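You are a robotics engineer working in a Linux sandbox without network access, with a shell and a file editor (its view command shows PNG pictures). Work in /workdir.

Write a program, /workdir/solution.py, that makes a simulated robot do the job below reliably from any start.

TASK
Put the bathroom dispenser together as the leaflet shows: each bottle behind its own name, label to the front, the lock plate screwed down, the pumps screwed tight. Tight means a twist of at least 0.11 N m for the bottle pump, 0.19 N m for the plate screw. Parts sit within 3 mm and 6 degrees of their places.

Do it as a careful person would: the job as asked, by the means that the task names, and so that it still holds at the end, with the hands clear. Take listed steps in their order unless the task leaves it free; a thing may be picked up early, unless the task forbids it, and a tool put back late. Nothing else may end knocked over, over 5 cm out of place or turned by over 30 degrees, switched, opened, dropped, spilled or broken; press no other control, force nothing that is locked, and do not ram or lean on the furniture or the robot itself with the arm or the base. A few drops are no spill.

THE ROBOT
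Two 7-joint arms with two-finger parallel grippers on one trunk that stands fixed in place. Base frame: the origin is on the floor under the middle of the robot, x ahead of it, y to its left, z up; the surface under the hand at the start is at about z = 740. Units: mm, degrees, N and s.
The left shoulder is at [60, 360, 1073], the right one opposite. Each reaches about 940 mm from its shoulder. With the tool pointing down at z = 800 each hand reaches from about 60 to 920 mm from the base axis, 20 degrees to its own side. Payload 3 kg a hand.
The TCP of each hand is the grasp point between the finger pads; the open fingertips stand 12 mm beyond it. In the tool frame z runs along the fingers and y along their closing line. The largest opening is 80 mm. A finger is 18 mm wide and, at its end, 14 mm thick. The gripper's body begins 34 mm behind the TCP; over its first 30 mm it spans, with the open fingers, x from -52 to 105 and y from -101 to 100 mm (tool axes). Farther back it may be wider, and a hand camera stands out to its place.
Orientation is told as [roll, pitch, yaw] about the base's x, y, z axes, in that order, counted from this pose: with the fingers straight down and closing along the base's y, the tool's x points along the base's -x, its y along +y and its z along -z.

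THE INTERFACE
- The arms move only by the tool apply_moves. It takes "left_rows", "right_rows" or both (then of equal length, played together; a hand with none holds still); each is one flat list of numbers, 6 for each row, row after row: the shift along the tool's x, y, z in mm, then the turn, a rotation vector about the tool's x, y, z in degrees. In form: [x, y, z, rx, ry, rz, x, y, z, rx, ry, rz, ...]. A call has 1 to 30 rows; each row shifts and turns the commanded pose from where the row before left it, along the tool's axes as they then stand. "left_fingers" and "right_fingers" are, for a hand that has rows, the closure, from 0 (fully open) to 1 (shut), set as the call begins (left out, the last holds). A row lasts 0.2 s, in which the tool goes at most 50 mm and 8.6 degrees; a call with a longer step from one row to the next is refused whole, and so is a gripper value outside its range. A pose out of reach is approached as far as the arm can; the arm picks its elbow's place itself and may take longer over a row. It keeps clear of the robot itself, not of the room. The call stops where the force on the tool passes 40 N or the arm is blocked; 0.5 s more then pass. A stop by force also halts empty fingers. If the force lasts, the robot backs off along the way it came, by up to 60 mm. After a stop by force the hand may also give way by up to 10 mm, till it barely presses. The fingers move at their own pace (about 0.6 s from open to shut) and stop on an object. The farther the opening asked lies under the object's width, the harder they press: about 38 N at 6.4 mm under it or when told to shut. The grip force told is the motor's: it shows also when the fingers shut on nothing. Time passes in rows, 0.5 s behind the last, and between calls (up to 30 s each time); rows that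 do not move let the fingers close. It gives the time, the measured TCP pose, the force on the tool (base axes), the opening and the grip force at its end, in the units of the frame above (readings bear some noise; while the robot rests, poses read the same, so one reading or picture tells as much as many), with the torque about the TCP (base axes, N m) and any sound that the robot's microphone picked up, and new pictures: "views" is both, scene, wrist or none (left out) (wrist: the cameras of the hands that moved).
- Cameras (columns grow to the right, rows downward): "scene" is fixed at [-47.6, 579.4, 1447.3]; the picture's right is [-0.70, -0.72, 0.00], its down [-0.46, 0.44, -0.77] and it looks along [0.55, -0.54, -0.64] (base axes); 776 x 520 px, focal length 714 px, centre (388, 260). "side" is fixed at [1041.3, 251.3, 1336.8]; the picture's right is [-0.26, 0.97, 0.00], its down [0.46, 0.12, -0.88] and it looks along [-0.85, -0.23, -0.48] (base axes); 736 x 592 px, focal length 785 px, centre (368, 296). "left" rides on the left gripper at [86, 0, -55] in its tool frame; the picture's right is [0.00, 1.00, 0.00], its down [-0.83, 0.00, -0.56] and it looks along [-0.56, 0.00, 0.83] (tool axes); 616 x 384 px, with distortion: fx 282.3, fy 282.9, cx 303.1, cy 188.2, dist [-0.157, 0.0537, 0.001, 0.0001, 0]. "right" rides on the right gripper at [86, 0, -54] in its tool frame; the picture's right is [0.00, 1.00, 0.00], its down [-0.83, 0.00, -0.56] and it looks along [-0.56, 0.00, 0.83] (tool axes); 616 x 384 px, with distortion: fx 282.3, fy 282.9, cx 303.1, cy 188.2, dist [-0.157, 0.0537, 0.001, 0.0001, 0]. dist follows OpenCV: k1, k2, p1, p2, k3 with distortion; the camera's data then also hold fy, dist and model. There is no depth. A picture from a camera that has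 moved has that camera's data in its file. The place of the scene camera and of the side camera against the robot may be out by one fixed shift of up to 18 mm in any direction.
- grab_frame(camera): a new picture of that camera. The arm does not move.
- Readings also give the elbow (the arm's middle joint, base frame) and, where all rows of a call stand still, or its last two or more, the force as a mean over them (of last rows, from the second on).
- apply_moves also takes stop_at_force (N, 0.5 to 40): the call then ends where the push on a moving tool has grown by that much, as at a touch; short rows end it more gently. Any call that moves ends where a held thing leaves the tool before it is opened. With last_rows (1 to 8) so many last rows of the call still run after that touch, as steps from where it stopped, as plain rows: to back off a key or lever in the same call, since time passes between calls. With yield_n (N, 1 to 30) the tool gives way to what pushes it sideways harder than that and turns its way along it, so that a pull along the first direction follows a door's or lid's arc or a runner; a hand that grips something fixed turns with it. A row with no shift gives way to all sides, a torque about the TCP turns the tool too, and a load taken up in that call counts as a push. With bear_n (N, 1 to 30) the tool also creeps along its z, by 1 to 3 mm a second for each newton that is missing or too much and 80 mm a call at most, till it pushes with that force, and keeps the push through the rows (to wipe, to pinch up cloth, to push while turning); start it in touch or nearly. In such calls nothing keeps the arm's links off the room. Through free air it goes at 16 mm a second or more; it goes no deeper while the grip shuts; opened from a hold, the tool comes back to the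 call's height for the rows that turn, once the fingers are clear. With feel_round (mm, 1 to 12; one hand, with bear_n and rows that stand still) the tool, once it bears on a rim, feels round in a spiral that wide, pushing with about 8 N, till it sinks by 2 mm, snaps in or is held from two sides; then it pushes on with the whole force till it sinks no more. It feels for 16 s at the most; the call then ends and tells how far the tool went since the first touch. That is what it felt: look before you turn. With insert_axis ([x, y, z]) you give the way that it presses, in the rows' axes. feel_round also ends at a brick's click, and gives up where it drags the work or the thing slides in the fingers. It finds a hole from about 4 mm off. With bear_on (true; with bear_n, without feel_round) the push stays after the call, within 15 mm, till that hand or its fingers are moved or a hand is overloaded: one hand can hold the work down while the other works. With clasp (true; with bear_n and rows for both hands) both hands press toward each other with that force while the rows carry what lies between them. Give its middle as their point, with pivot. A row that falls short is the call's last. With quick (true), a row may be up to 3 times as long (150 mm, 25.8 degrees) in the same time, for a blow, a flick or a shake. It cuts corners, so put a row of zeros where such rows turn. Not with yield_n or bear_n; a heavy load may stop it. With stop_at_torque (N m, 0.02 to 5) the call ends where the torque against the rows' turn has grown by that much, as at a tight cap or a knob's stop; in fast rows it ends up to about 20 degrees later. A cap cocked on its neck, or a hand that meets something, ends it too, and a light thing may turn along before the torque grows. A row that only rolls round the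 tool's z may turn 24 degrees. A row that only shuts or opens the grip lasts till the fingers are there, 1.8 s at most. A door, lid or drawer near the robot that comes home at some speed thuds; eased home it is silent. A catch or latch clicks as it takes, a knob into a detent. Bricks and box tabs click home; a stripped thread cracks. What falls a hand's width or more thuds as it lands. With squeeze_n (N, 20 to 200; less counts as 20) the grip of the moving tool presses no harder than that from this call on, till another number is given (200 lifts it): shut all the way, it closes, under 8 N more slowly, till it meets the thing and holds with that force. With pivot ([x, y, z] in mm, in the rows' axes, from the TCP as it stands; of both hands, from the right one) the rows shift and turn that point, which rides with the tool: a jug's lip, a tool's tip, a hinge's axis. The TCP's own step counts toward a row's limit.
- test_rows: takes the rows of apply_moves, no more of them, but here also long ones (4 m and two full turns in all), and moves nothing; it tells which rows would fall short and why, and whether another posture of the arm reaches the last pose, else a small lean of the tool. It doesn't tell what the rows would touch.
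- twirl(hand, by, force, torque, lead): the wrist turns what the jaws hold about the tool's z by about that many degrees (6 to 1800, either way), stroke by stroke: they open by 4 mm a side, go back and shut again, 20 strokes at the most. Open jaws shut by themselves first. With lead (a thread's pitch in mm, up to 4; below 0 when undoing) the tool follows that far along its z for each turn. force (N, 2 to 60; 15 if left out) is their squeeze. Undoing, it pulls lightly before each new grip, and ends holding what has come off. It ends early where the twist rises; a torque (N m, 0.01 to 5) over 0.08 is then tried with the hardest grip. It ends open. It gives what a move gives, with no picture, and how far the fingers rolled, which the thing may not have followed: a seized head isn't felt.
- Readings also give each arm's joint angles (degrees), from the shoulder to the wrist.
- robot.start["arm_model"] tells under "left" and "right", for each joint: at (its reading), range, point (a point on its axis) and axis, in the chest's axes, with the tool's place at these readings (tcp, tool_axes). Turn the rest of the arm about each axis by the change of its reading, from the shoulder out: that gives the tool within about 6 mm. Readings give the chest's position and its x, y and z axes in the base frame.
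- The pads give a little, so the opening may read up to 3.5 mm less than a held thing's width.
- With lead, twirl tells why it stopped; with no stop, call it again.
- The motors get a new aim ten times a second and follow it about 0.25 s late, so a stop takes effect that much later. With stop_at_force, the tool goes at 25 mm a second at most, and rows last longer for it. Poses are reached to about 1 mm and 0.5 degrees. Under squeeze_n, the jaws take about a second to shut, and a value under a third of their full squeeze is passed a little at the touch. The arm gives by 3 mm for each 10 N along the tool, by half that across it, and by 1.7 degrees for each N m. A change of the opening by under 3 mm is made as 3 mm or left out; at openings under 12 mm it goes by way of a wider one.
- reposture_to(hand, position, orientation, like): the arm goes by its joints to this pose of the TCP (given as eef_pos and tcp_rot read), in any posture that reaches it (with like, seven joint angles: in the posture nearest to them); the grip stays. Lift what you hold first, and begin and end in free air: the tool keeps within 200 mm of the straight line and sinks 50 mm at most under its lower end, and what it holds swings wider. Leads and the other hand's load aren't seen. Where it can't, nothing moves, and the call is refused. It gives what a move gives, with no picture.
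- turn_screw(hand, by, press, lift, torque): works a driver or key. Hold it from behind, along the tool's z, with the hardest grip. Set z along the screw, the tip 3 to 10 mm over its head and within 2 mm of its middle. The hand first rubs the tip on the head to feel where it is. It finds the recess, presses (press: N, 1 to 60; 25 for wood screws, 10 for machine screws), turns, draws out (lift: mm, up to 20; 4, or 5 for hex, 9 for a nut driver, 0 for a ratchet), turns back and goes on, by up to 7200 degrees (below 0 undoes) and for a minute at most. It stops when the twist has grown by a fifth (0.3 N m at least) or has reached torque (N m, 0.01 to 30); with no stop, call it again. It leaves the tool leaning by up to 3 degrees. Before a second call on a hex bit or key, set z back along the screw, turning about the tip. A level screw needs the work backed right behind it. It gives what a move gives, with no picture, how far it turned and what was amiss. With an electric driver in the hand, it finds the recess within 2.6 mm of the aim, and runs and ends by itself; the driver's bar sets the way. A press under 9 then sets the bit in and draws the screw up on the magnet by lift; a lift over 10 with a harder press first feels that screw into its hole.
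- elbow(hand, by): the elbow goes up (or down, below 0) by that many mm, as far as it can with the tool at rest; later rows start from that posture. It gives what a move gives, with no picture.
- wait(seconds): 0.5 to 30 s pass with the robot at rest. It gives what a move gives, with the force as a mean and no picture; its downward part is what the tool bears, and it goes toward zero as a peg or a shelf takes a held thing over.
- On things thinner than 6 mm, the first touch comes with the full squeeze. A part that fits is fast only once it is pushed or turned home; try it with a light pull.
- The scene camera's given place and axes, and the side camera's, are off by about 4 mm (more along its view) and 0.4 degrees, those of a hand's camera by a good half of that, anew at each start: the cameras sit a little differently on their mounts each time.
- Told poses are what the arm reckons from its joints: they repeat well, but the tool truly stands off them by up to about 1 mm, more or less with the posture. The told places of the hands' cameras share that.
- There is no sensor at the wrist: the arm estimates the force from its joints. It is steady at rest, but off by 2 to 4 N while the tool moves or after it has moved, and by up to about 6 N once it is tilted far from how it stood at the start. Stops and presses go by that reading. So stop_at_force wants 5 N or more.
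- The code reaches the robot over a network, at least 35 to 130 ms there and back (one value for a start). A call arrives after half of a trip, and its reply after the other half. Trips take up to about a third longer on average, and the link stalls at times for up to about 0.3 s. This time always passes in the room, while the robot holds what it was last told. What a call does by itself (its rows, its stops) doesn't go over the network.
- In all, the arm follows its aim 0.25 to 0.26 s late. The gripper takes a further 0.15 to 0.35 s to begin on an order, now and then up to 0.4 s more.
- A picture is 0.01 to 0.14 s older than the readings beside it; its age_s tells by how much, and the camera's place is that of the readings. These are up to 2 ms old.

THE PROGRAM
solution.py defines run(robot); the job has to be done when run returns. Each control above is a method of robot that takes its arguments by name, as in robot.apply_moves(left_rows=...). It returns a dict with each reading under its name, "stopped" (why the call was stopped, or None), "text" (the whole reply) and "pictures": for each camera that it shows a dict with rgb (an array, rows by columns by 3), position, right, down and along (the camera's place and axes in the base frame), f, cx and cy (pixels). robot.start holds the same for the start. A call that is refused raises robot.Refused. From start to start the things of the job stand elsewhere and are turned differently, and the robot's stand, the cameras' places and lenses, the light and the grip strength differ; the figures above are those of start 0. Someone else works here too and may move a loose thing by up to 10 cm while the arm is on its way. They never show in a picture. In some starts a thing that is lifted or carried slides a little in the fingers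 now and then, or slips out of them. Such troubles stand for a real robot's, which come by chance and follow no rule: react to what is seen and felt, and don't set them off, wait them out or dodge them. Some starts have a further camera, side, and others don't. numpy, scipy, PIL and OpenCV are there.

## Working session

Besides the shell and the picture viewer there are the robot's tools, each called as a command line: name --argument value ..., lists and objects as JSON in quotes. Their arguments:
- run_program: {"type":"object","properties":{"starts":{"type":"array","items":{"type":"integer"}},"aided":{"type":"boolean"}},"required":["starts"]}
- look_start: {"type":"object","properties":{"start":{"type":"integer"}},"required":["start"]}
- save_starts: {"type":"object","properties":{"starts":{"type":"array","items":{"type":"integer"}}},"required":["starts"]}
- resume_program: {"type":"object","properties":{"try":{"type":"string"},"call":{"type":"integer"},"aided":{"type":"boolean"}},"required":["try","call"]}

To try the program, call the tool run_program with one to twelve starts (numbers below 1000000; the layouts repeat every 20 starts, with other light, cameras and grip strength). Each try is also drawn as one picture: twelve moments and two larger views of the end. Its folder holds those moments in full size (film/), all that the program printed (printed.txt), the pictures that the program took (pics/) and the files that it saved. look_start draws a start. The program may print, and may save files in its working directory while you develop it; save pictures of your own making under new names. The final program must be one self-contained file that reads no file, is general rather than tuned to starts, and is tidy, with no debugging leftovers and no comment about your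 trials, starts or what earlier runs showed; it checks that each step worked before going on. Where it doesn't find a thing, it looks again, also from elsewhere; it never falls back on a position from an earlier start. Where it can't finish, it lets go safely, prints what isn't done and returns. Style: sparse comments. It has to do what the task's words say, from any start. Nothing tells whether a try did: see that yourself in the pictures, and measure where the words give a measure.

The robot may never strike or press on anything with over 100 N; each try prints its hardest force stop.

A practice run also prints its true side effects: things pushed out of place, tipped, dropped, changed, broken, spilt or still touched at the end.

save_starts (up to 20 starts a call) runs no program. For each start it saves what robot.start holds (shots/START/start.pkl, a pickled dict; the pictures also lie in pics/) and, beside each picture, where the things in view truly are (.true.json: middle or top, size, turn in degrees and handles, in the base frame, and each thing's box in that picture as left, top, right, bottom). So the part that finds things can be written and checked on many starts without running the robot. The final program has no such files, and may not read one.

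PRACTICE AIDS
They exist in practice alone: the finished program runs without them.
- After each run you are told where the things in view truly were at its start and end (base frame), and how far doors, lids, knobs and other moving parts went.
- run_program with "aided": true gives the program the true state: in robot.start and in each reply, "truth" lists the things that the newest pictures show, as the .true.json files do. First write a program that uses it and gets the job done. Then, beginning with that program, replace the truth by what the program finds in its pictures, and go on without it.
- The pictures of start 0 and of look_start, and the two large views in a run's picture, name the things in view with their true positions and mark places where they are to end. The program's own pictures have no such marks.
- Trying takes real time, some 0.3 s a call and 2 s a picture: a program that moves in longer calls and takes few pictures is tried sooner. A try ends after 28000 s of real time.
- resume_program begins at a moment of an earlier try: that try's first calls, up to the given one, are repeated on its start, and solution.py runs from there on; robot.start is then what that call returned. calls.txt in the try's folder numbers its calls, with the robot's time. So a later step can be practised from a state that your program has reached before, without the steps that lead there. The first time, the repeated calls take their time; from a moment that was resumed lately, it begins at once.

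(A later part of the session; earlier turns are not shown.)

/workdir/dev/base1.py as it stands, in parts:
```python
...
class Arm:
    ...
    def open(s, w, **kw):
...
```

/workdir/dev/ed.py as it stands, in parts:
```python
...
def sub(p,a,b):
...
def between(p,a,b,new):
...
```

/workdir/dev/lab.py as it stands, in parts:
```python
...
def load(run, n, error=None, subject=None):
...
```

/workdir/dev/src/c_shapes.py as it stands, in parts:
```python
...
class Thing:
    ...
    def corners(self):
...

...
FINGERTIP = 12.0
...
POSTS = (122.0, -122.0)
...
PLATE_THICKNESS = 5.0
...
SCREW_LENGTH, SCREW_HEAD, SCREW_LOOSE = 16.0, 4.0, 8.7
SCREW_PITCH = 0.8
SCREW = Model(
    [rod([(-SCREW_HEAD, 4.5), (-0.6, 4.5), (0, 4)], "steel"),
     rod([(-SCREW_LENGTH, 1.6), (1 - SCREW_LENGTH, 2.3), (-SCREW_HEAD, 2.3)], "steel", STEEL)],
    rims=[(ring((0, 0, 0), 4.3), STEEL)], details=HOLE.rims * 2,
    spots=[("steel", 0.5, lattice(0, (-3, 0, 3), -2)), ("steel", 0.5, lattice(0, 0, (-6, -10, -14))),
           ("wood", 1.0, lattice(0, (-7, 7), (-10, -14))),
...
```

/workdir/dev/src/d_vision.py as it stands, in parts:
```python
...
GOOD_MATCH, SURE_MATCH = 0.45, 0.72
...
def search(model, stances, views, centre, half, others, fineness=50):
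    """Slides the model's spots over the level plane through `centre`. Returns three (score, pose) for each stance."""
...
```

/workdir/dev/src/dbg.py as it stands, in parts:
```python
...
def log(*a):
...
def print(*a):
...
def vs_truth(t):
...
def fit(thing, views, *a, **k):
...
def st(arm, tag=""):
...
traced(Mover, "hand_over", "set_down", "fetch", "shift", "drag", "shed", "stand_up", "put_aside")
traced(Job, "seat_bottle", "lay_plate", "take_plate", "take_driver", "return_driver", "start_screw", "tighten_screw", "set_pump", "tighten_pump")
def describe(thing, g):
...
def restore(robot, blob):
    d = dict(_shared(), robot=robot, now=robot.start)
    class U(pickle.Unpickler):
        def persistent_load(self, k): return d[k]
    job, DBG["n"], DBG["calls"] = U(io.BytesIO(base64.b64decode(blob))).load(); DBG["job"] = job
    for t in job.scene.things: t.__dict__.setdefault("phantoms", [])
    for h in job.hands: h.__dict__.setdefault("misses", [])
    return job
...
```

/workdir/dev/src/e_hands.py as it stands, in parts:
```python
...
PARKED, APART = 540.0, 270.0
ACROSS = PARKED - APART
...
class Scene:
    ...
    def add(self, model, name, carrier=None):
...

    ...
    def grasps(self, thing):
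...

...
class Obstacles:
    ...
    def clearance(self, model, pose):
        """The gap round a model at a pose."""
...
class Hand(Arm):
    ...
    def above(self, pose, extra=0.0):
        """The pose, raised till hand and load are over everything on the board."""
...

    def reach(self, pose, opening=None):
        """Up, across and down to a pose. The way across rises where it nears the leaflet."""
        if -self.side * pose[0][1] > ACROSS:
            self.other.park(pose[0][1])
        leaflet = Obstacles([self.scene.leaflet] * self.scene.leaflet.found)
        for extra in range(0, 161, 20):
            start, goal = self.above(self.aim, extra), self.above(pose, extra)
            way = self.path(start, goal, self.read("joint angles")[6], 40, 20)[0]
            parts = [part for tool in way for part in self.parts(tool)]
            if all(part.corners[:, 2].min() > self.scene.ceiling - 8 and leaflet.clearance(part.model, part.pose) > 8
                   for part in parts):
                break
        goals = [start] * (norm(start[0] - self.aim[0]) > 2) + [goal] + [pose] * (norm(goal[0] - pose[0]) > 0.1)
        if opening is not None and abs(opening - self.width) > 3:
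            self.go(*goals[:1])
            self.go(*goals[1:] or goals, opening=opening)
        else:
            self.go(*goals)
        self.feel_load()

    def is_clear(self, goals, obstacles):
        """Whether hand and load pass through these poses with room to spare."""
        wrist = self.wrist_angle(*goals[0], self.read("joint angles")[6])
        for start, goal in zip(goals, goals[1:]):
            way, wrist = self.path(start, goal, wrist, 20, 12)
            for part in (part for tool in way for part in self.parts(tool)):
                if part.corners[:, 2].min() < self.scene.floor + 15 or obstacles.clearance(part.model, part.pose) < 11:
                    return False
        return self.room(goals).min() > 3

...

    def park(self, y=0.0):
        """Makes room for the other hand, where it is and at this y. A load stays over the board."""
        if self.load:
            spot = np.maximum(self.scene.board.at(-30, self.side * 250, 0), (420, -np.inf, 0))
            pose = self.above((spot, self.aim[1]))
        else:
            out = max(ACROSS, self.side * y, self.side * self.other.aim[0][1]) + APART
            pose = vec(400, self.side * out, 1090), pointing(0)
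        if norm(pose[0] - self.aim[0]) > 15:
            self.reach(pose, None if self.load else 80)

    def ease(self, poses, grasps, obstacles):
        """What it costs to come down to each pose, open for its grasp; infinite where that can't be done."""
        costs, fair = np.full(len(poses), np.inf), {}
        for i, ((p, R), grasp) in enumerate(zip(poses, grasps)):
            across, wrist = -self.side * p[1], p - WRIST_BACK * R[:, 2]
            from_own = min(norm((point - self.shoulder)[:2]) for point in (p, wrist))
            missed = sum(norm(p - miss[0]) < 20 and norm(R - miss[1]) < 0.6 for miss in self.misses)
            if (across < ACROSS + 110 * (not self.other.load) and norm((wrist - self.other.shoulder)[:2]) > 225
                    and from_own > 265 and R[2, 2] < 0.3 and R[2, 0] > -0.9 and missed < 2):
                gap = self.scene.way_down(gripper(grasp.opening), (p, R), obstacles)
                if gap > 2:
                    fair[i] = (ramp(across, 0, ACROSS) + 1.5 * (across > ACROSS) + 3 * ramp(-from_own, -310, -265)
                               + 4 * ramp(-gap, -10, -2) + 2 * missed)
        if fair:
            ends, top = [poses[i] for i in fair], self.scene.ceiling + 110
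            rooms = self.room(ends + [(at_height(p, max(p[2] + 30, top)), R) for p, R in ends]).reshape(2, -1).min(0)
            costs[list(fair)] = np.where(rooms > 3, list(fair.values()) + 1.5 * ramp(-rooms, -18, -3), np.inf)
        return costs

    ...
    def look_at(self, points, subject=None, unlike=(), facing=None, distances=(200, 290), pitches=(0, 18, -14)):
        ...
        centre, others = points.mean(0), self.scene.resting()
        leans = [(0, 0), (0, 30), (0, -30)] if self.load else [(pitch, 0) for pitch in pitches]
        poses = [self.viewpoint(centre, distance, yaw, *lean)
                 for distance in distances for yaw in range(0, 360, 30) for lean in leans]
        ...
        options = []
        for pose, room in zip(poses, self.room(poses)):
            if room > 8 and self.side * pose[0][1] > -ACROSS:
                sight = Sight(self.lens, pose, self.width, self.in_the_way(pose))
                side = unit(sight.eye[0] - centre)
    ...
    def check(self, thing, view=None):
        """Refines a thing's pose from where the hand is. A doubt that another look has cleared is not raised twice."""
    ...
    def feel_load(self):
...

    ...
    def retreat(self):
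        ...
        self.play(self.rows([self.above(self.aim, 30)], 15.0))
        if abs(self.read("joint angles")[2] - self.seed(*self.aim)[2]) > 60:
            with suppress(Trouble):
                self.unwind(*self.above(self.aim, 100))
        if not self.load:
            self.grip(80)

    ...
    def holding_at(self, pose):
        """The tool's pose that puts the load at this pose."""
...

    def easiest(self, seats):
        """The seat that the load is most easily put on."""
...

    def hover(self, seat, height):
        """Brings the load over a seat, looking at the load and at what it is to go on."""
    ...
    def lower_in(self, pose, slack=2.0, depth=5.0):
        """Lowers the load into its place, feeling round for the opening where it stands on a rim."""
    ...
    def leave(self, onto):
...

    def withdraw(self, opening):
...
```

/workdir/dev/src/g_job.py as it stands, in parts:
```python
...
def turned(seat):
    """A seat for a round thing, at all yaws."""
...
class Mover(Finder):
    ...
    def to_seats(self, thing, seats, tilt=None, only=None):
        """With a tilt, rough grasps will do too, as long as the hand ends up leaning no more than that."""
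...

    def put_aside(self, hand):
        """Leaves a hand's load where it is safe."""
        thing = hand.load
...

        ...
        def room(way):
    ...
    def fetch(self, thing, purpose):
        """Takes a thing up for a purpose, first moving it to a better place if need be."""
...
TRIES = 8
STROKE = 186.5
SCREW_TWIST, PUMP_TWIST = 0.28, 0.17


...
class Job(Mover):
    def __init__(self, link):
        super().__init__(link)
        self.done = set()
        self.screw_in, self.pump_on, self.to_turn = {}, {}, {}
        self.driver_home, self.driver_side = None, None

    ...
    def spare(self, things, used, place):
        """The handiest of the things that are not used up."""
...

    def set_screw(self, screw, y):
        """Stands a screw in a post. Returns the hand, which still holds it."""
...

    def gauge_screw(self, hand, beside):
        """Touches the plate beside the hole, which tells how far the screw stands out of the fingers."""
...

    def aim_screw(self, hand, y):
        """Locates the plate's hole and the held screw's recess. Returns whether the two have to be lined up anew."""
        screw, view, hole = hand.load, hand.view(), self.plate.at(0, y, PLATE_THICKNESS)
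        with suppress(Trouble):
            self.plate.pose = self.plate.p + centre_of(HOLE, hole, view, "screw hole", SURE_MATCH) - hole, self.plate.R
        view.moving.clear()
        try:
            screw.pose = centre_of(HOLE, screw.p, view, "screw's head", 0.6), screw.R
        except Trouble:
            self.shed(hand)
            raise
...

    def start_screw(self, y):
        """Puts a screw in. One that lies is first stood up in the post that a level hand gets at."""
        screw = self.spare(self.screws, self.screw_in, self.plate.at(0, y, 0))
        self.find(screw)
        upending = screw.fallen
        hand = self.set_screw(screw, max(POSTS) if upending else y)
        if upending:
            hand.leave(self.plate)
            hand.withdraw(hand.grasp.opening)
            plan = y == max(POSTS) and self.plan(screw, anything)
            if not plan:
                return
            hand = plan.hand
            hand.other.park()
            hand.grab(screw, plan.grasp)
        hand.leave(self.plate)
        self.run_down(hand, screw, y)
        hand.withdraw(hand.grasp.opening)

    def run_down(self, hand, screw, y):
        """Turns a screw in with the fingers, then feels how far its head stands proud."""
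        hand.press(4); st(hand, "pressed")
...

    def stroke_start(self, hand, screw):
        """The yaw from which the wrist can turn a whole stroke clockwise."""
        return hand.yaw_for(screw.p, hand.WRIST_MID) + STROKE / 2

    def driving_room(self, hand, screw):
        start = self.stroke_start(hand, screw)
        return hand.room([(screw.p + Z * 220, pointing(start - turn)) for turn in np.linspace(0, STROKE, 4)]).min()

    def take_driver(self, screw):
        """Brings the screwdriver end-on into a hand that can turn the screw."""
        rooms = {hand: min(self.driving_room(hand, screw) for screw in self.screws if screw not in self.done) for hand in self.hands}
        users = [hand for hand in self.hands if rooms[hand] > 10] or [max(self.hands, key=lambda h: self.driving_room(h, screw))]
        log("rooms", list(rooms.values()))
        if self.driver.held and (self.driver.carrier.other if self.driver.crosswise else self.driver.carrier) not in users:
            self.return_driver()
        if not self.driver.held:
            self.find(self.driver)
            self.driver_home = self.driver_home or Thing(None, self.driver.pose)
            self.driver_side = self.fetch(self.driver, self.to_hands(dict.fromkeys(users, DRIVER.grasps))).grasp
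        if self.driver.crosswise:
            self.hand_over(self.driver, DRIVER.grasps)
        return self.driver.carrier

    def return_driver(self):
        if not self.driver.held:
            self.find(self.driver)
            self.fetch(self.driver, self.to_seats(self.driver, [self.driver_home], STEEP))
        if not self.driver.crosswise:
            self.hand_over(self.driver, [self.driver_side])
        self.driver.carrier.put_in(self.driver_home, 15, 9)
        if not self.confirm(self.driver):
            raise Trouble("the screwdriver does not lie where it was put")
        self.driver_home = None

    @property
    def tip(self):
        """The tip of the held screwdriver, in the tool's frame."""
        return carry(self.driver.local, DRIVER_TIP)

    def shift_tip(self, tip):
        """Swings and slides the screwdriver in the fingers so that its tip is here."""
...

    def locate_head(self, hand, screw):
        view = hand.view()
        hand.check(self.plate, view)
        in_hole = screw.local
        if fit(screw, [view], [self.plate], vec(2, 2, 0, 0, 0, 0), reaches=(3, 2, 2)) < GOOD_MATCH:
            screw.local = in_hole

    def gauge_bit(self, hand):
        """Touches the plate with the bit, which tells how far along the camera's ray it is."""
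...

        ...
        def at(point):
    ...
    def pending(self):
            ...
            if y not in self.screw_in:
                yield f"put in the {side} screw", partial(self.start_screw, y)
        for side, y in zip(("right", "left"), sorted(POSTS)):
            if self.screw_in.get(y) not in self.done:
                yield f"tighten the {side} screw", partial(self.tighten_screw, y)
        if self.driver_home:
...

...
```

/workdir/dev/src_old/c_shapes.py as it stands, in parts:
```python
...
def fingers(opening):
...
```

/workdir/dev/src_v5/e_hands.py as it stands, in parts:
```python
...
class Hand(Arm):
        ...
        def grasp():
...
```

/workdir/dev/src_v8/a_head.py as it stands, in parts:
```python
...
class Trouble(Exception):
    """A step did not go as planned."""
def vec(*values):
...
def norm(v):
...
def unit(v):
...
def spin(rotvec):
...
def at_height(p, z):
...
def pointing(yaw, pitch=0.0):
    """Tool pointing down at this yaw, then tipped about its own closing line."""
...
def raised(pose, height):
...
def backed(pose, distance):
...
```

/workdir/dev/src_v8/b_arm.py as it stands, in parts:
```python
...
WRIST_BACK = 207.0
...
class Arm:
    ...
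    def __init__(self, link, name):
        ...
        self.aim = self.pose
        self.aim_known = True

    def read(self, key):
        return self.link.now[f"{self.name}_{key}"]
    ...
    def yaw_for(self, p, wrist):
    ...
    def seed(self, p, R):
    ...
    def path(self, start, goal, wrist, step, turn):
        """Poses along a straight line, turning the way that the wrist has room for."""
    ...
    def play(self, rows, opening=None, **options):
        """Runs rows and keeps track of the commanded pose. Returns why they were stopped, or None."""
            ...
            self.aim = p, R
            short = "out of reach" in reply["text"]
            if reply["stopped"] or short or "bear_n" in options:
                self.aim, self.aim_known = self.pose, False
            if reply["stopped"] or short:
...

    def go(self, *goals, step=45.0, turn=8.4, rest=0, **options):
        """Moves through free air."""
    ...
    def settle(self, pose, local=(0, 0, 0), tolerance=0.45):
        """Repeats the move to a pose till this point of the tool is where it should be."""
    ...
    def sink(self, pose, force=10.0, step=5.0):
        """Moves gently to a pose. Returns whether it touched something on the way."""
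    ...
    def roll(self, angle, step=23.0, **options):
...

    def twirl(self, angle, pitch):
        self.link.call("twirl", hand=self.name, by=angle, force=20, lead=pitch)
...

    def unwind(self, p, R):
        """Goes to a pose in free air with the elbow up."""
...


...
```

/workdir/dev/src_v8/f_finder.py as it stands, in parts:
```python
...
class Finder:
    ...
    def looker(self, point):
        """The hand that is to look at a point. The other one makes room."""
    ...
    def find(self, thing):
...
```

```bash
cd /workdir; grep -n "view \(6[1-4]\|8[4-9]\|9[12]\) " runs/046_start70/log.txt | cut -c1-170; awk '$1>=776 && $1<=975' runs/046_start70/log.txt | grep ">>" | cut -c1-150; grep -h "twirled" runs/04[0-6]*/log.txt | awk '{print $3}' | sort | uniq -c; cat dev/src/a_head.py | sed -n 1,108p
```

```text
277: 363  view 61 left [512.9  81.8 901.6] [0.7, 90.0, 91.5] q [-12  29  22 133  94  78  19] elb [ 282  374 1312]
289: 375  view 62 left [ 554.    72.5 1000.8] [0.0, 18.1, -0.3] q [  6  19  23 104   2  75  29] elb [ 228  308 1348]
294: 388  view 63 right [513.8  71.5 930.4] [-0.1, 0.1, 90.8] q [ -4  35  53 108 -34  55 -26] elb [ 286 -309 1303]
296: 389  view 64 right [512.5  72.5 909.7] [-0.1, 0.1, 90.8] q [ -2  37  51 108 -36  53 -24] elb [ 293 -305 1295]
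415: 739  view 84 left [509.6  79.5 980.1] [161.8, 90.0, -108.1] q [-13  16  24 137  96  80  27] elb [ 224  364 1355]
418: 742  view 85 left [511.7  81.9 904.1] [175.9, 90.0, -94.6] q [-12  29  22 132  93  78  20] elb [ 282  375 1312]
425: 754  view 86 left [512.1  82.5 903. ] [174.9, 90.0, -95.0] q [-12  29  22 132  94  78  19] elb [ 282  376 1312]
434: 768  view 87 left [512.2  74.1 930.2] [0.0, 0.0, -90.1] q [  5  10  28 130  -7  42 -53] elb [ 185  311 1371]
436: 769  view 88 left [511.1  72.3 910.7] [0.0, 0.0, -90.1] q [  5  13  27 130  -9  39 -51] elb [ 197  309 1365]
454: 974  view 89 left [450.  -54.3 933.5] [0.0, -14.0, -0.3] q [ 30  12  18 129 -26  33  68] elb [ 170  267 1366]
466: 984  view 91 left [511.3  77.9 929.7] [0.0, -0.1, -90.8] q [ 10  10  22 130  -6  41 -55] elb [ 181  308 1372]
468: 986  view 92 left [509.2  80.3 910.2] [0.0, 0.0, -90.8] q [ 10  11  22 131  -7  38 -54] elb [ 190  306 1368]
 826    >> fingers rolled: 760.0
 826    >> strokes: 6
 894    >> fingers rolled: 760.0
 894    >> strokes: 8
 950    >> fingers rolled: 491.0
 950    >> strokes: 9
 950    >> stopped: the arm has no room for the strokes
     34 l
     39 r
"""Assembles the bathroom dispenser with two arms, guided by the hand cameras.

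Lengths are in mm, angles in degrees. A pose is a pair (position, rotation matrix).
"""
import itertools
from collections import Counter, namedtuple
from contextlib import suppress
from functools import cached_property, lru_cache, partial

import cv2
import numpy as np
from scipy.spatial import ConvexHull
from scipy.spatial.transform import Rotation

X, Y, Z = np.eye(3)
DOWN = np.diag([-1.0, 1.0, -1.0])
STILL = [0.0] * 6


class Trouble(Exception):
    """A step did not go as planned."""


def vec(*values):
    return np.array(values, float)


def norm(v):
    return float(np.linalg.norm(v))


def unit(v):
    return v / np.linalg.norm(v, axis=-1, keepdims=True)


def wrap(angle, period=360.0):
    return (angle + period / 2) % period - period / 2


def spin(rotvec):
    return Rotation.from_rotvec(rotvec, degrees=True).as_matrix()


def rotvec_of(R):
    return Rotation.from_matrix(R).as_rotvec(degrees=True)


def heading(v):
    return float(np.degrees(np.arctan2(v[1], v[0])))


def at_height(p, z):
    return vec(p[0], p[1], z)


def swing_between(a, b):
    """Rotation vector of the least turn that takes direction a to b."""
    axis = np.cross(a, b)
    return axis / max(norm(axis), 1e-9) * np.degrees(np.arctan2(norm(axis), a @ b))


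def pointing(yaw, pitch=0.0):
    """Tool pointing down at this yaw, then tipped about its own closing line."""
    return spin(Z * yaw) @ spin(Y * pitch) @ DOWN


def swing_twist(R):
    swing = swing_between(-Z, R[:, 2])
    return swing, heading((spin(-swing) @ R @ DOWN)[:, 0])


def upright(p, yaw=0.0):
    return vec(*p), spin(Z * yaw)


def compose(a, b):
    return a[0] + a[1] @ b[0], a[1] @ b[1]


def inverse(a):
    return -a[1].T @ a[0], a[1].T


def carry(pose, points):
    return pose[0] + np.asarray(points) @ pose[1].T


def raised(pose, height):
    return pose[0] + Z * height, pose[1]


def drawn(tool, distance):
    """A tool's pose, moved up as steeply as it can without moving along its closing line."""
    p, R = tool
    return p + unit(Z - R[2, 1] * R[:, 1]) * distance, R


def backed(pose, distance):
    return pose[0] - pose[1][:, 2] * distance, pose[1]


def lattice(xs, ys, zs):
    return np.array(list(itertools.product(*map(np.atleast_1d, (xs, ys, zs)))), float)


def ring(centre, radius, n=24):
    angle = np.arange(n) * 2 * np.pi / n
    return vec(*centre) + radius * np.column_stack([np.cos(angle), np.sin(angle), np.zeros(n)])
```

```bash
cd /workdir; python3 - <<'E'
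import glob,re,pickle
for f in sorted(glob.glob('runs/0[34]*/log.txt')):
    L=open(f).read().split('\n'); q=None; out=None
    for l in L:
        m=re.search(r'view \d+ (\w+) .* q \[(.*?)\]',l)
        if m: q=m.group(2).split()
        if ' pressed ' in l:
            p0=[float(x) for x in re.search(r'\[(.*?)\]',l).group(1).split()]; out=[f[5:16],l.split()[2],'%4.0f %4.0f'%tuple(p0[:2]),'q',' '.join(q)]; st=[]
        if out and '>> strokes' in l: st=l.split()[-1]
        if out and ' twirled ' in l:
            p=[float(x) for x in re.search(r'\[(.*?)\]',l).group(1).split()]; out.append('| %s %.1f %.1f'%(st,((p[0]-p0[0])**2+(p[1]-p0[1])**2)**.5,p[2]-p0[2]))
        if out and (' proud' in l or 'PRINT' in l):
            print(*out, l.split()[-1][:4]); out=None
d=pickle.load(open(glob.glob('shots/0/start.pkl')[0],'rb')); print(d['arm_model']['left']['range'], d['arm_model']['right']['range'])
E
```

```text
034_start41 r  514 -222 q 38 4 -21 142 2 34 15 | 5 1.4 -0.8 | 5 2.0 -2.2 | 6 1.9 -4.2 1.04
034_start41 l  512   22 q 48 17 -12 123 5 40 33 | 5 0.6 -1.1 | 5 0.7 -2.2 | 7 5.1 -4.0 1.14
034_start43 r  463 -172 q 44 -1 -19 147 0 33 26 | 5 0.8 -1.7 | 6 1.3 -3.3 | 6 1.1 -5.0 1.23
034_start43 r  464   72 q 6 27 43 117 -25 46 64 | 5 0.3 -1.7 | 6 0.1 -3.3 | 6 0.1 -3.6 0.93
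034_start45 r  563 -122 q -12 19 37 125 -17 41 36 | 5 0.9 -1.1 | 6 0.2 -3.5 | 6 0.4 -4.0 1.32
034_start45 l  560  121 q 12 15 14 126 -6 40 29 | 5 1.4 -3.1 | 6 1.5 -2.2 | 6 1.1 -2.2 0.72
034_start56 r  560 -179 q 0 13 20 128 -5 43 24 | 5 0.4 -1.5 | 5 0.2 -2.6 | 6 0.9 -5.0 1.00
034_start56 l  560   65 q 29 19 1 119 1 45 29 | 5 1.0 -1.0 | 6 1.1 -2.8 | 6 1.8 -3.9 0.80
035_start42 r  462 -222 q -2 -5 21 154 1 28 20 | 5 0.6 -1.0 | 6 0.6 -1.4 | 6 1.0 -1.1 2.36
035_start42 l  461   20 q 28 11 12 132 -4 38 -107 | 6 1.1 -1.3 | 5 1.0 -2.7 | 5 1.1 -4.0 0.96
036_start46 l  561  -71 q 27 26 16 112 -37 34 -110 | 2 0.3 -2.7 | 0 0.3 -2.7 | 0 0.3 -2.7 0.68
036_start46 l  570  175 q 43 16 -23 124 10 47 -170 | 6 6.3 2.9 | 6 6.3 2.6 | 6 7.0 1.9 2.28
038_start49 r  613 -218 q -27 22 41 122 -22 43 28 | 5 4.3 -1.8 | 5 4.1 -4.4 | 6 4.5 -6.2 1.06
041_start49 l  621   21 q -1 35 36 102 -26 52 -45 | 6 0.7 -2.8 | 6 1.1 -3.4 | 5 1.4 -3.3 1.06
042_start47 r  510 -222 q -18 4 35 142 -4 35 19 | 5 1.7 -0.6 | 7 1.7 -1.9 | 6 1.7 -3.6 1.50
042_start47 l  513   23 q -80 -36 114 121 43 52 9 | 5 0.5 -0.9 | 6 0.4 -2.9 | 6 0.9 -4.7 1.10
042_start48 r  564 -174 q 3 13 18 129 -7 39 24 | 5 0.7 -0.6 | 5 1.0 -2.6 | 6 0.9 -3.4 0.93
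042_start48 l  566   70 q 33 19 -3 120 1 42 29 | 5 0.7 -2.1 | 6 1.3 -2.8 | 6 1.9 -3.9 0.93
042_start51 r  564 -222 q 10 11 5 132 -2 37 17 | 6 1.7 -0.8 | 5 2.2 -2.6 | 6 1.9 -3.8 1.32
042_start51 l  565   22 q 15 24 20 114 -11 44 40 | 5 1.0 -4.2 | 6 2.0 -4.9 | 6 2.7 -5.6 1.12
043_start50 r  513 -171 q -44 14 65 138 -22 38 -52 | 6 1.6 -0.9 | 6 1.9 -2.6 | 5 1.7 -3.6 1.13
043_start50 l  512   75 q 34 12 -2 130 0 38 -57 | 6 2.3 -1.4 | 6 2.3 -3.2 | 6 2.2 -4.4 0.63
044_start35 r  565 -122 q -17 21 43 124 -21 42 39 | 5 2.1 -1.4 | 6 2.2 -3.1 | 6 2.2 -4.2 1.10
044_start35 l  562  123 q 0 16 25 126 -11 40 -57 | 6 0.6 0.8 | 8 1.9 -1.5 | 5 2.0 -2.0 0.80
044_start37 r  666 -122 q 0 31 24 103 -16 49 30 | 6 2.8 -2.0 | 5 2.3 -2.9 | 6 2.0 -3.0 1.14
044_start37 l  661  132 q 41 29 -22 105 14 48 -77 | 3 3.0 -2.1 hole
044_start44 r  462 -122 q 54 3 -23 143 2 35 30 | 5 2.1 -1.4 | 6 1.3 -3.2 | 6 1.0 -5.0 0.96
044_start44 l  462  123 q -48 11 77 143 -19 36 -46 | 6 1.1 -1.9 | 6 1.2 -3.3 | 6 3.4 -5.0 0.56
044_start58 r  614 -272 q -6 16 15 124 -7 40 14 | 6 0.4 -0.9 | 6 0.8 -2.6 | 5 0.5 -4.5 0.74
044_start58 r  613  -29 q 52 30 -23 105 15 48 21 | 6 0.2 -2.1 | 5 0.8 -3.4 | 6 0.5 -5.1 0.64
044_start60 r  513  -72 q 7 14 25 129 -9 39 38 | 5 0.3 -2.3 | 6 0.2 -4.3 | 6 0.6 -3.7 0.64
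044_start60 l  511  173 q -84 -20 108 138 30 40 1 | 6 2.7 -0.9 | 6 2.8 -2.1 | 6 2.1 -4.5 0.64
046_start37 r  665 -122 q -2 31 26 103 -17 50 32 | 6 2.1 -1.2 | 5 2.0 -3.5 | 6 3.1 -4.4 0.88
046_start37 l  665  121 q 30 28 -9 105 6 47 -72 | 6 1.7 -1.3 | 6 1.9 -2.7 | 5 2.2 -2.9 0.58
046_start60 r  513  -72 q 15 13 17 130 -6 38 36 | 5 0.4 -1.9 | 6 1.1 -2.0 | 6 1.7 -2.8 0.83
046_start60 l  513  172 q -50 19 72 138 -29 40 43 | 5 0.6 -1.7 | 6 1.7 -2.8 | 6 3.1 -4.3 1.03
046_start70 r  510 -172 q -47 15 68 138 -22 38 -52 | 6 0.7 -2.0 | 6 0.7 -3.0 | 5 1.3 -4.4 0.28
046_start70 l  511   72 q 5 13 27 130 -9 39 -51 | 6 1.0 1.0 | 8 2.2 -1.2 | 9 7.9 -1.9 hole
[[-164.0, 164.0], [-99.0, 99.0], [-164.0, 164.0], [6.0, 174.0], [-164.0, 164.0], [-33.0, 179.0], [-209.0, 119.0]] [[-164.0, 164.0], [-99.0, 99.0], [-164.0, 164.0], [6.0, 174.0], [-164.0, 164.0], [-33.0, 179.0], [-209.0, 119.0]]
```

```bash
cd /workdir; sed -n 100,352p dev/src/c_shapes.py
```

```text
    @pose.setter
    def pose(self, pose):
        self.local = compose(inverse(self.carrier.pose), pose) if self.carrier else pose

    def pass_to(self, carrier):
        pose, self.carrier = self.pose, carrier
        self.pose = pose

    @property
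    def held(self):
        return isinstance(self.carrier, Arm)

    @property
    def crosswise(self):
        return self.held and self.carrier.grasp.rough

    def rides_on(self, other):
        return isinstance(self.carrier, Thing) and (self.carrier is other or self.carrier.rides_on(other))

    @property
    def p(self):
        return self.pose[0]

    @property
    def R(self):
        return self.pose[1]

    @property
    def yaw(self):
        return heading(self.R[:, 0])

    @property
    def lies(self):
        return abs(self.R[2, 2]) < 0.7

    @property
    def fallen(self):
        """Whether it has to be stood up before it can be used."""
        return self.crosswise if self.held else self.R[2, 2] < 0.9

    @property
    def tipped(self):
        """Whether it rests on its side, and is to be gripped across."""
        return bool(self.fallen and self.model.sides)

    @property
    def middle(self):
        return carry(self.pose, self.model.middle)

    @property
    def corners(self):
        return carry(self.pose, self.model.corners)

    @property
    def marks(self):
        """A few points all over it."""
        cloud = self.model.cloud
        return carry(self.pose, cloud[np.linspace(0, len(cloud) - 1, 40).astype(int)])

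    @property
    def suspect(self):
        """Whether it is at a place where a closer look has missed it before."""
        return any(norm(self.middle - phantom) < 8 for phantom in self.phantoms)

    @property
    def doubles(self):
        poses = [] if self.carrier else [compose(self.pose, double) for double in self.model.doubles]
        return [pose for pose in poses if self.lies or pose[1][2, 2] > 0]

    def at(self, *local):
        return carry(self.pose, vec(*local))

    def seat(self, *local, yaw=0.0):
        """A place on it, which moves with it."""
        return Thing(None, upright(local, yaw), carrier=self)

    def contains(self, points, depth):
        local = carry(inverse(self.pose), points)
        return any(solid.distance(local).min() < -depth for solid in self.model.solids)

    def hides(self, origin, points, grow=0.0):
        back = inverse(self.pose)
        origin, points = carry(back, origin), carry(back, points)
        return np.any([solid.crossed(origin, points, grow=grow) for solid in self.model.solids], axis=0)


def rectangle(half_x, half_y, z):
    return vec((1, 1, 0), (-1, 1, 0), (-1, -1, 0), (1, -1, 0)) * (half_x, half_y, 0) + Z * z


def border(half_x, half_y, z, n=(5, 12)):
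    return np.vstack([lattice(np.linspace(-half_x, half_x, n[0]), (-half_y, half_y), z),
                      lattice((-half_x, half_x), np.linspace(-half_y, half_y, n[1]), z)])


def from_above(points, yaws, opening, width):
    """Grasps in the order of their points and yaws, the earlier ones preferred."""
    return [Grasp((vec(*p), pointing(yaw)), opening, width, i + 0.3 * (j // 2))
            for i, p in enumerate(points) for j, yaw in enumerate(yaws)]


FINGERTIP = 12.0
FINGER_ENDS = lattice((-9.5, 9.5), (-25, 25), FINGERTIP)
PALM = Solid(np.vstack([lattice((-19, 19), (-102, 102), (-110, -39)), lattice((-18, 18), (-97, 97), -34),
                        ring((0, 0, -97), 32, 8)]))
HAND_BODY = [block((-53, -19), (-16, 16), (-81, -45)), block((75, 108), (-13, 13), (-83, -47)),
             Solid(np.vstack([lattice(20, (-8, 8), (-102, -86)), lattice(80, (-8, 8), (-78, -62))])),
             rod([(-300, 62), (-150, 62), (-108, 46)]), block((-31, 31), (-95, 95), (-155, -104))]


@lru_cache(None)
def gripper(opening, whole=True):
    solids, inner = [], opening / 2
    for side in (1, -1):
        solids.append(block((-9.5, 9.5), (side * inner, side * (inner + 14.5)), (-8, FINGERTIP)))
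        solids.append(Solid(np.vstack([lattice((-10, 10), (side * inner, side * (inner + 15)), -4),
                                       lattice((-11, 11), (side * (inner + 6), side * (inner + 29)), -34)])))
    return Model(solids + [PALM] + HAND_BODY * whole, spacing=10.0)


STEEL, SHINY = 2, 3
LEVEL = np.eye(3)
TABLE_HEIGHT, BOARD_THICKNESS = 740.0, 10.0
BOARD_HALF = vec(140, 340)
STANDS = ((-70, -205), (-30, -295), (60, -225))
STAND_HEIGHT = 110.0
SCREW_HOLES = ((-100, 85), (-100, 145))
BLOCK_HEIGHT = 16.0
REST_HEIGHT = 12.0
POCKETS = (70.0, 0.0, -70.0)
POCKET_FLOOR, POCKET_RIM = 12.0, 38.0
POSTS = (122.0, -122.0)
POST_HEIGHT = 122.0
PLATE_THICKNESS = 5.0
BOTTLE_HEIGHT = 134.0
LENGTHWISE = [upright((0, y, 0)) for y in range(-98, 99, 14) if y]

FIXTURES = Model(
    [rod([(0, 12), (STAND_HEIGHT, 12)], "grey", at=at) for at in STANDS]
    + [block((-112, -88), (73, 157), (0, BLOCK_HEIGHT), "wood")]
    + [block((-45, 5), (y - 5, y + 5), (0, REST_HEIGHT), "wood", outlined=False) for y in (-90, 90)], spacing=4.0)

BOARD = Model(
    FIXTURES.solids + [block((-140, 140), (-340, 340), (-BOARD_THICKNESS, 0), "board")],
    spots=[("wood", 1.0, border(132, 332, 0)), ("wood", -1.0, border(152, 352, 0))],
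    stances=[Stance(LEVEL, 0, range(-32, 33, 4))])

LEAFLET = Model(
    [Solid(np.vstack([lattice((152, 360), (-222, 222), -10), lattice((280, 290), (-222, 222), 260)]))],
    spots=[("plain", weight, vec(*[(161 + 0.47 * z, side * y, z) for side in (1, -1) for y in ys for z in (0, 15, 30)]))
           for weight, ys in ((1.0, range(165, 210, 10)), (-1.0, range(215, 260, 10)))], spacing=14.0)

HOLDER = Model(
    [block((-42, 42), (-136.3, 136.3), (4, 10.5), "dark", -1)]
    + [block((-30, 30), (y - 30, y + 30), (10.5, POCKET_RIM), "dark", -1, outlined=False) for y in POCKETS]
    + [rod([(10.5, 8), (POST_HEIGHT, 8)], "grey", at=(0, y), outlined=False) for y in POSTS],
    rims=[(ring((0, y, POST_HEIGHT), 8.2), 1) for y in POSTS],
    spots=[("dark", 1.0, border(36, 130, 11)), ("dark", -1.0, border(50, 144, 4))],
    stances=[Stance(LEVEL, 0, range(-90, 90, 3))], doubles=LENGTHWISE)
POST_TOP = Model([rod([(-2, 8), (0, 8)], outlined=False)], rims=[(ring((0, 0, 0), 8.2), 1), (ring((0, 0, 0), 2.7, 12), -1)])
NAME_TAG = lattice(-30, np.arange(-22, 23, 2), (16, 19, 22, 25))

PLATE = Model(
    [block((-22, 22), (-134, 134), (0, PLATE_THICKNESS), "light", outlined=False)],
    rims=[(rectangle(22, 134, PLATE_THICKNESS), SHINY)]
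    + [(ring((0, y, PLATE_THICKNESS), 13), -1) for y in POCKETS]
    + [(ring((0, y, PLATE_THICKNESS), 2.75, 12), -1) for y in POSTS],
    spots=[("light", 0.9, border(18, 130, 6)), ("grey", 0.1, border(18, 130, 6)), ("light", -0.6, border(28, 140, 6)),
           ("light", -0.4, np.vstack([ring((0, y, 6), 7, 4) for y in POCKETS]))],
    stances=[Stance(LEVEL, height, range(-90, 90, 3)) for height in (REST_HEIGHT, 0)],
    grasps=from_above([(0, 0, 10), (0, 0, 12.7)], (90, -90), 60, 44)
    + [Grasp((vec(0, y, z), spin(X * lean) @ pointing(yaw)), 60, 44, abs(y) / 50 + abs(lean) / 20, True)
       for y in (0, 35, -35, 70, -70, 105, -105) for z, lean in ((8, 0), (12.7, 0), (8, 35), (8, -35)) for yaw in (90, -90)]
    + [Grasp((vec(-19 * np.sin(np.radians(roll)), y, 2.5), spin(Y * -roll) @ pointing(yaw)), 24, 5, 2 + abs(y) / 50, True)
       for y in (35, -35, 105, -105) for roll in (90, -90) for yaw in (90, -90)],
    in_hand=(FIRM, SLID), rolls=(0, 25, -25, 55, -55, 90), doubles=LENGTHWISE)
HOLE = Model([rod([(-1, 5), (0, 5)], outlined=False)], rims=[(ring((0, 0, 0), 2.9, 16), -1)])


SIDES = (0, 90, 180, 270)


def bottle_model(colour):
    walls = [lattice((-a, a), (-b, b), (2.5, 107)) for a, b in ((24.8, 23), (23, 24.8))]
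    body = np.vstack(walls + [rectangle(23, 23, z) for z in (0, 109)])
    return Model(
        [Solid(body, colour), rod([(109, 12.3), (BOTTLE_HEIGHT, 12.3)], colour)],
        rims=[(ring((0, 0, BOTTLE_HEIGHT), 8.9), -1)],
        spots=[(colour, 0.6, border(20, 20, 102, (3, 3))), (colour, 0.4, border(20, 20, 24, (3, 3))),
               (colour, -0.4, border(32, 32, 102, (4, 4))), (colour, -0.4, border(32, 32, 24, (4, 4)))],
        stances=[Stance(LEVEL, 0, range(0, 90, 6)), Stance(spin(Y * 90), 25, range(0, 360, 6))],
        grasps=from_above([(0, 0, 104)], (90, -90, 0, 180), 66, 50)
        + [Grasp((Z * z, pointing(yaw, lean)), 66, 50, 1 + abs(lean) / 15)
           for yaw in SIDES for z, lean in ((104, 15), (104, -15), (101, 30), (101, -30))]
        + [Grasp((Z * 124, pointing(yaw, lean)), 44, 24.6, 1 + abs(lean) / 15, True)
           for yaw in range(0, 360, 45) for lean in (0, 20, -20)],
        rolls=(0, 30, -30), doubles=[(Z * 109, spin(X * 180))],
        sides=[Side(95, 66, 50, (45, 35, 55), 10), Side(60, 66, 50, (0, 25, -25), 14), Side(25, 66, 50, (0, -25), 14)])


BOTTLES = {name: bottle_model(colour)
           for name, colour in (("shampoo", "orange"), ("shower gel", "green"), ("lotion", "light"))}
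MOUTH = Model([rod([(-2, 12.3), (0, 12.3)], outlined=False)], rims=[(ring((0, 0, 0), 8.9), -1)])
LABEL = lattice(-25, np.arange(-17, 18), np.arange(43, 86)).reshape(35, 43, 3)

# A pump's origin is where its collar is gripped, and its nozzle points along -x.
PUMP_STANDING, PUMP_LOOSE, PUMP_TIGHT = 3.0, 9.5, 3.0
PUMP_TUBE = 108.0
PUMP_PITCH, PUMP_TURNS = 3.0, 2
NOZZLE = Model([block((-29.5, -10), (-3.5, 3.5), (21, 28))])
PUMP = Model(
    [rod([(17, 10.5), (27.7, 10.5), (29, 9)], "dark", -1), rod([(3, 5), (17, 5)], "grey", outlined=False),
     rod([(-16, 16.5), (2, 16.5), (3, 15.3)], "dark", -1), rod([(-36, 7.25), (-16, 7.25)], "light", 1),
     rod([(-PUMP_TUBE, 2.75), (-36, 2.75)], "light", 1), block((-29.5, 0), (-3.5, 3.5), (21, 28), "dark", -1)],
    spots=[("dark", 0.4, lattice((-12, 0, 12), 0, (-12, -2))), ("grey", 0.3, lattice((-6, 6), 0, (20, 26))),
           ("dark", 0.2, lattice((-19, -22, -25, -28), 0, 24.5)), ("grey", 0.6, lattice(0, 0, np.arange(-104, -20, 8))),
           ("grey", -0.4, lattice((-9, 9), 0, np.arange(-104, -40, 16))), ("dark", -0.5, lattice((-24, 24), 0, (-12, -2)))],
    stances=[Stance(spin(Y * 90) @ spin(Z * roll), 16.5, range(0, 360, 3)) for roll in (115, -115)],
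    grasps=from_above([(0, 0, 0)], (0, 180, 20, 200, -20, 160), 50, 33)
    + [Grasp((0 * Z, spin(Y * lean) @ pointing(yaw)), 50, 33, lean / 8) for lean in (15, 25) for yaw in (0, 180)],
    sides=[Side(-5, 50, 33, (45, 35, 55, 0), 3)],
    squeeze=30, spacing=4.0, standing=ROUND, in_hand=(FIRM, SLID), rolls=(0, 115, 230))

# A screw's origin is the top of its head.
SCREW_LENGTH, SCREW_HEAD, SCREW_LOOSE = 16.0, 4.0, 8.7
SCREW_PITCH = 0.8
SCREW = Model(
    [rod([(-SCREW_HEAD, 4.5), (-0.6, 4.5), (0, 4)], "steel"),
     rod([(-SCREW_LENGTH, 1.6), (1 - SCREW_LENGTH, 2.3), (-SCREW_HEAD, 2.3)], "steel", STEEL)],
    rims=[(ring((0, 0, 0), 4.3), STEEL)], details=HOLE.rims * 2,
    spots=[("steel", 0.5, lattice(0, (-3, 0, 3), -2)), ("steel", 0.5, lattice(0, 0, (-6, -10, -14))),
           ("wood", 1.0, lattice(0, (-7, 7), (-10, -14))),
           ("wood", 1.0, vec((0, 0, 6), (0, 9, -2), (0, -9, -2), (0, 0, -22)))],
    stances=[Stance(tilt, level + height, yaws) for level in (0, BLOCK_HEIGHT)
             for tilt, height, yaws in ((LEVEL, SCREW_LENGTH, (0, 90)), (spin(Y * 78), 5.2, range(0, 360, 12)))],
    grasps=from_above([(0, 0, 8.7)], [yaw + half for yaw in range(0, 180, 30) for half in (0, 180)], 20, 9),
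    sides=[Side(3.5, 20, 9, back=7)], squeeze=30, spacing=2.0, standing=ROUND, in_hand=())

# The driver's origin is the end of its handle, which is a little flatter along x.
DRIVER_TIP = vec(0, 0, 204)
DRIVER = Model(
    [Solid(rod(profile).corners * (0.94, 1, 1), *look) for profile, *look in (
        ([(0, 9), (4, 14.3), (11, 16.5), (17.5, 16.7)], "yellow"), ([(17.5, 16.7), (48, 16.5), (78, 13)], "dark", -1),
        ([(78, 13), (96, 13.5), (102, 10.5), (105.5, 7.5)], "yellow"))]
    + [rod([(105.5, 2.7), (197.5, 2.7), (DRIVER_TIP[2], 0.3)], "grey")],
    spots=[("yellow", 0.4, lattice(0, (-8, 0, 8), (6, 13))), ("yellow", 0.4, lattice(0, (-6, 0, 6), (86, 98))),
           ("dark", 0.4, lattice(0, (-8, 8), (32, 50, 68))), ("grey", 0.3, lattice(0, 0, np.arange(115, 200, 12))),
           ("dark", -0.3, lattice(0, (-24, 24), (32, 50, 68)))],
    stances=[Stance(spin(Y * 92.8), 16.8, range(0, 360, 3))],
    grasps=[Grasp((Z * 26, spin(Z * roll)), 56, 30) for roll in (90, 270)],
    sides=[Side(92, 50, 27, (0, 20, -20), 1)], squeeze=60, spacing=4.0)
BIT = Model([rod([(-40, 2.7), (-10.5, 2.7)], tone=-1), rod([(-10.5, 2.7), (-6.5, 2.7), (-0.5, 0.3)], tone=-1)])
```

```bash
cd /workdir; cp -r dev/src dev/src_v9; python3 - <<'E'
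exec(open('/workdir/dev/ed.py').read())
between('g_job.py','    def set_screw(self, screw, y):','    def gauge_screw(','''    def start_screw(self, y):
        """Stands a screw in a post. One that lies is first stood up in the post that a level hand gets at."""
        screw = self.spare(self.screws, self.screw_in, self.plate.at(0, y, 0))
        self.find(screw)
        post = max(POSTS) if screw.fallen else y
        seats = turned(self.plate.seat(0, post, PLATE_THICKNESS + SCREW_LOOSE))
        hand = self.fetch(screw, self.to_seats(screw, seats, 105))
        seat, depth = hand.easiest(seats), SCREW_LENGTH - SCREW_LOOSE
        hand.hover(seat, depth + 7)
        self.gauge_screw(hand, raised((seat.p + 8 * unit(at_height(self.plate.p, seat.p[2]) - seat.p), seat.R), depth))
        for look in range(4):
            hand.settle(raised(hand.holding_at(seat.pose), depth + 5), screw.local[0], 0.3)
            if look == 3 or not self.aim_screw(hand, post):
                break
        hand.lower_in(seat.pose, 1.1, 3)
        hand.leave(self.plate)
        if post == y:
            self.screw_in[y] = screw
        hand.withdraw(hand.grasp.opening)

''')
between('g_job.py','''    def start_screw(self, y):
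        """Puts a screw in.''','    def driving_room(','''    def stroke_start(self, hand, screw):
        """The yaw from which the wrist can turn a whole stroke clockwise."""
        return hand.yaw_for(screw.p, hand.WRIST_MID) + STROKE / 2

    def locate_head(self, hand, screw):
        view = hand.view()
        hand.check(self.plate, view)
        in_hole = screw.local
        if fit(screw, [view], [self.plate], vec(2, 2, 0, 0, 0, 0), reaches=(3, 2, 2)) < GOOD_MATCH:
            screw.local = in_hole

    def feel_head(self, hand, screw, y):
        """Touches the screw in a post with the shut fingers. Returns how far its head stands proud."""
        hand.check(self.plate)
        head, R = self.plate.seat(0, y, PLATE_THICKNESS + SCREW_HEAD), hand.aim[1]
        hand.grip(0)
        hand.go((head.p + Z * (FINGERTIP + 11), R), step=10.0)
        hand.sink((head.p + Z * (FINGERTIP - 7), R), 6, 1.5)
        proud = hand.pose[0][2] - FINGERTIP - TOUCH_OFFSET - head.p[2]; log("proud", proud, vs_truth(screw))
        screw.pose = raised(head.pose, proud)
        hand.go((screw.p + Z * 24, R), step=10.0)
        hand.grip(20)
        return proud

    def twiddle(self, hand, screw, travel):
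        """Turns a screw with the fingers, as far as takes it down by this much."""
        grip, lead = (screw.p + Z * SCREW.grasps[0].pose[0][2], hand.aim[1]), SCREW_PITCH * STROKE / 360
        hand.settle(raised(grip, 12))
        if hand.sink(grip):
            raise Trouble("the fingers met something on their way to the screw")
        for sunk in np.arange(0, travel, lead):
            hand.settle(raised(grip, -sunk), tolerance=0.6)
            if hand.grip(0, 20) < 6:
                break
            st(hand, "shut")
            hand.play([[0, 0, 1.5, 0, 0, 0]])
            hand.roll(STROKE); st(hand, "rolled")
            hand.grip(20)
            hand.roll(-STROKE)
        hand.grip(20)
        hand.go(raised(grip, 15), step=8.0)

    def run_down(self, y):
        """Turns a screw in till its head is felt to be down on the plate."""
        screw = self.screw_in[y]
        hand = self.looker(screw.p)
        hand.reach((screw.p + Z * 30, pointing(self.stroke_start(hand, screw))), 20)
        proud = self.feel_head(hand, screw, y)
        for _ in range(3):
            if 1.3 < proud < 9:
                self.locate_head(hand, screw)
                self.twiddle(hand, screw, proud)
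                proud = self.feel_head(hand, screw, y)
        if not -2.5 < proud <= 1.3:
            del self.screw_in[y]
            if proud < 0:
                screw.found, screw.phantoms = False, [self.plate.at(0, y, PLATE_THICKNESS)]
            raise Trouble("the screw does not go down its thread")
        self.snug.add(screw)

''')
between('g_job.py','''    def locate_head(self, hand, screw):
        view = hand.view()
        hand.check(self.plate, view)
        in_hole = screw.local
        if fit(screw, [view], [self.plate], vec(2, 2, 0, 0, 0, 0), reaches=(3, 2, 2)) < GOOD_MATCH:
            screw.local = in_hole

    def gauge_bit''','(self, hand):\n        """Touches the plate with the bit','    def gauge_bit')
sub('g_job.py','''                yield f"put in the {side} screw", partial(self.start_screw, y)
''','''                yield f"put in the {side} screw", partial(self.start_screw, y)
            if self.screw_in.get(y) not in self.snug:
                yield f"turn in the {side} screw", partial(self.run_down, y)
''')
sub('g_job.py','        self.done = set()\n','        self.done, self.snug = set(), set()\n')
sub('g_job.py','STROKE = 186.5\n','STROKE = 186.5\nTOUCH_OFFSET = 0.8\n')
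between('b_arm.py','    def twirl(self','    def unwind(','')
sub('b_arm.py','''        self.aim_known = True

    def read''','''        self.aim_known, self.strained = True, False

    def read''')
sub('b_arm.py','''            short = "out of reach" in reply["text"]
''','''            short = "out of reach" in reply["text"]
            self.strained |= short
''')
# hands
between('e_hands.py','    def reach(self, pose, opening=None):','    def is_clear(','''    def from_other(self, pose):
        """How far the wrist is from the other arm's shoulder."""
        return norm((backed(pose, WRIST_BACK)[0] - self.other.shoulder)[:2])

    def reach(self, pose, opening=None):
        """Up, across and down to a pose. The way across rises near the leaflet, and the hand turns away from the other arm."""
        if -self.side * pose[0][1] > ACROSS:
            self.other.park(pose[0][1])
        leaflet = Obstacles([self.scene.leaflet] * self.scene.leaflet.found)
        for extra in range(0, 161, 20):
            start, goal = self.above(self.aim, extra), self.above(pose, extra)
            way = self.path(start, goal, self.read("joint angles")[6], 40, 20)[0]
            parts = [part for tool in way for part in self.parts(tool)]
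            if all(part.corners[:, 2].min() > self.scene.ceiling - 8 and leaflet.clearance(part.model, part.pose) > 8
                   for part in parts):
                break
        goals = [start] * (norm(start[0] - self.aim[0]) > 2)
        if min(map(self.from_other, way)) < min(280, self.from_other(start), self.from_other(goal)) - 10:
            near, far = sorted((start, goal), key=lambda end: norm(end[0] - self.other.shoulder))
            goals.append((at_height(far[0], max(start[0][2], goal[0][2])), near[1]))
        goals += [goal] + [pose] * (norm(goal[0] - pose[0]) > 0.1)
        if opening is not None and abs(opening - self.width) > 3:
            self.go(*goals[:1])
            self.go(*goals[1:] or goals, opening=opening)
        else:
            self.go(*goals)
        self.feel_load()

''')
between('e_hands.py','    def park(self, y=0.0):','    def ease(','''    def parking(self, y=0.0):
        """A pose that leaves room for the other hand, where it is and at this y. A load stays over the board."""
        if not self.load:
            out = max(ACROSS, self.side * y, self.side * self.other.aim[0][1]) + APART
            return vec(400, self.side * out, 1090), pointing(0)
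        spot = np.maximum(self.scene.board.at(-30, self.side * 250, 0), (420, -np.inf, 0))
        turns = [spin(Z * yaw) @ self.aim[1] for yaw in sorted(range(-180, 180, 30), key=abs)]
        poses = [self.above((spot, R)) for R in turns if self.side * R[1, 2] < 0.2]
        return poses[np.argmax(self.room(poses) > 8)]

    def park(self, y=0.0):
        pose = self.parking(y)
        if norm(pose[0] - self.aim[0]) > 15:
            self.reach(pose, None if self.load else 80)

''')
sub('e_hands.py','''            if (across < ACROSS + 110 * (not self.other.load) and norm((wrist - self.other.shoulder)[:2]) > 225
''','''            if (across < ACROSS + 110 * (not self.other.load) and self.from_other((p, R)) > 235
''')
sub('e_hands.py','''            if room > 8 and self.side * pose[0][1] > -ACROSS:
''','''            if room > 8 and self.side * pose[0][1] > -ACROSS and norm((pose[0] - self.other.aim[0])[:2]) > 240:
''')
sub('e_hands.py','''        if abs(self.read("joint angles")[2] - self.seed(*self.aim)[2]) > 60:
            with suppress(Trouble):
                self.unwind(*self.above(self.aim, 100))
''','''        with suppress(Trouble):
            if self.strained and not self.load:
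                self.strained = False
                self.unwind(*self.parking())
            elif abs(self.read("joint angles")[2] - self.seed(*self.aim)[2]) > 60:
                self.unwind(*self.above(self.aim, 100))
''')
sub('dbg.py','"start_screw", ','"start_screw", "run_down", ')
sub('dbg.py','''    for h in job.hands: h.__dict__.setdefault("misses", [])''','''    for h in job.hands: h.__dict__.setdefault("misses", []); h.__dict__.setdefault("strained", False)
    job.__dict__.setdefault("snug", set(job.screw_in.values()))''')
E
grep -n "def locate_head\|def gauge_bit\|def stroke_start\|def start_screw" dev/src/g_job.py; sed -n '/def locate_bit/,/def stroke(/p' dev/src/g_job.py; cat dev/ed.py; cat dev/res.sh; grep -n "=====" runs/046_start70/log.txt | sed -n 6,12p
```

```text
359:    def start_screw(self, y):
399:    def stroke_start(self, hand, screw):
403:    def locate_head(self, hand, screw):
512:    def gauge_bit(self, hand):
    def locate_bit(self, hand, tool):
        """Looks at the screwdriver's bit against the bare board."""
        hand.reach(tool)
        view = hand.view()
        hand.check(self.driver, view)
        view.moving.clear()
        tip = self.driver.at(*DRIVER_TIP)
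        bits = [Thing(BIT, (tip + x * hand.pose[1][:, 0], self.driver.R), "bit") for x in (0, -2, 2, -4, 4)]
        bit = max(bits, key=lambda bit: fit(bit, [view], (), vec(4, 2, 0, 0, 0, 0), hand.pose[1]))
        if bit.match < 0.35:
            raise Trouble("the screwdriver's bit is not where it was")
        self.shift_tip(carry(inverse(hand.pose), bit.p))

    def gauge_bit(self, hand):
        """Touches the plate with the bit, which tells how far along the camera's ray it is."""
        hand.press(4, 5)
        eye, tip = hand.lens.mount[0], self.tip
        deeper = self.driver.at(*DRIVER_TIP)[2] - self.plate.at(0, 0, PLATE_THICKNESS)[2]
        if abs(deeper) > 8:
            raise Trouble("the screwdriver's bit does not reach the plate where it should")
        self.shift_tip(tip + (tip - eye) * deeper / (tip - eye)[2])

    def stroke(self, hand):
D='/workdir/dev/src/'
def sub(p,a,b):
    s=open(D+p).read(); assert a in s,(p,a); open(D+p,'w').write(s.replace(a,b))
def between(p,a,b,new):
    s=open(D+p).read(); i=s.index(a); j=s.index(b,i+1) if b else len(s); open(D+p,'w').write(s[:i]+new+s[j:])
#!/bin/bash
# res.sh RUN CALL [extra.py]: builds solution.py to resume from a checkpoint
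cd /workdir; echo "STATE = '$(base64 -w0 runs/$1/state$(printf %03d $2).pkl)'" > /tmp/state.py; dev/mk.sh dev/src/dbg.py /tmp/state.py ${3:-dev/e14.py}
210: 267 ===== lay the lock plate call 151
241: 306 ===== put in the right screw call 181
284: 370 ===== put in the right screw call 226
337: 579 ===== put in the left screw call 266
355: 613 ===== put in the left screw call 288
389: 682 ===== put in the left screw call 327
456: 974 ===== put in the left screw call 403
```

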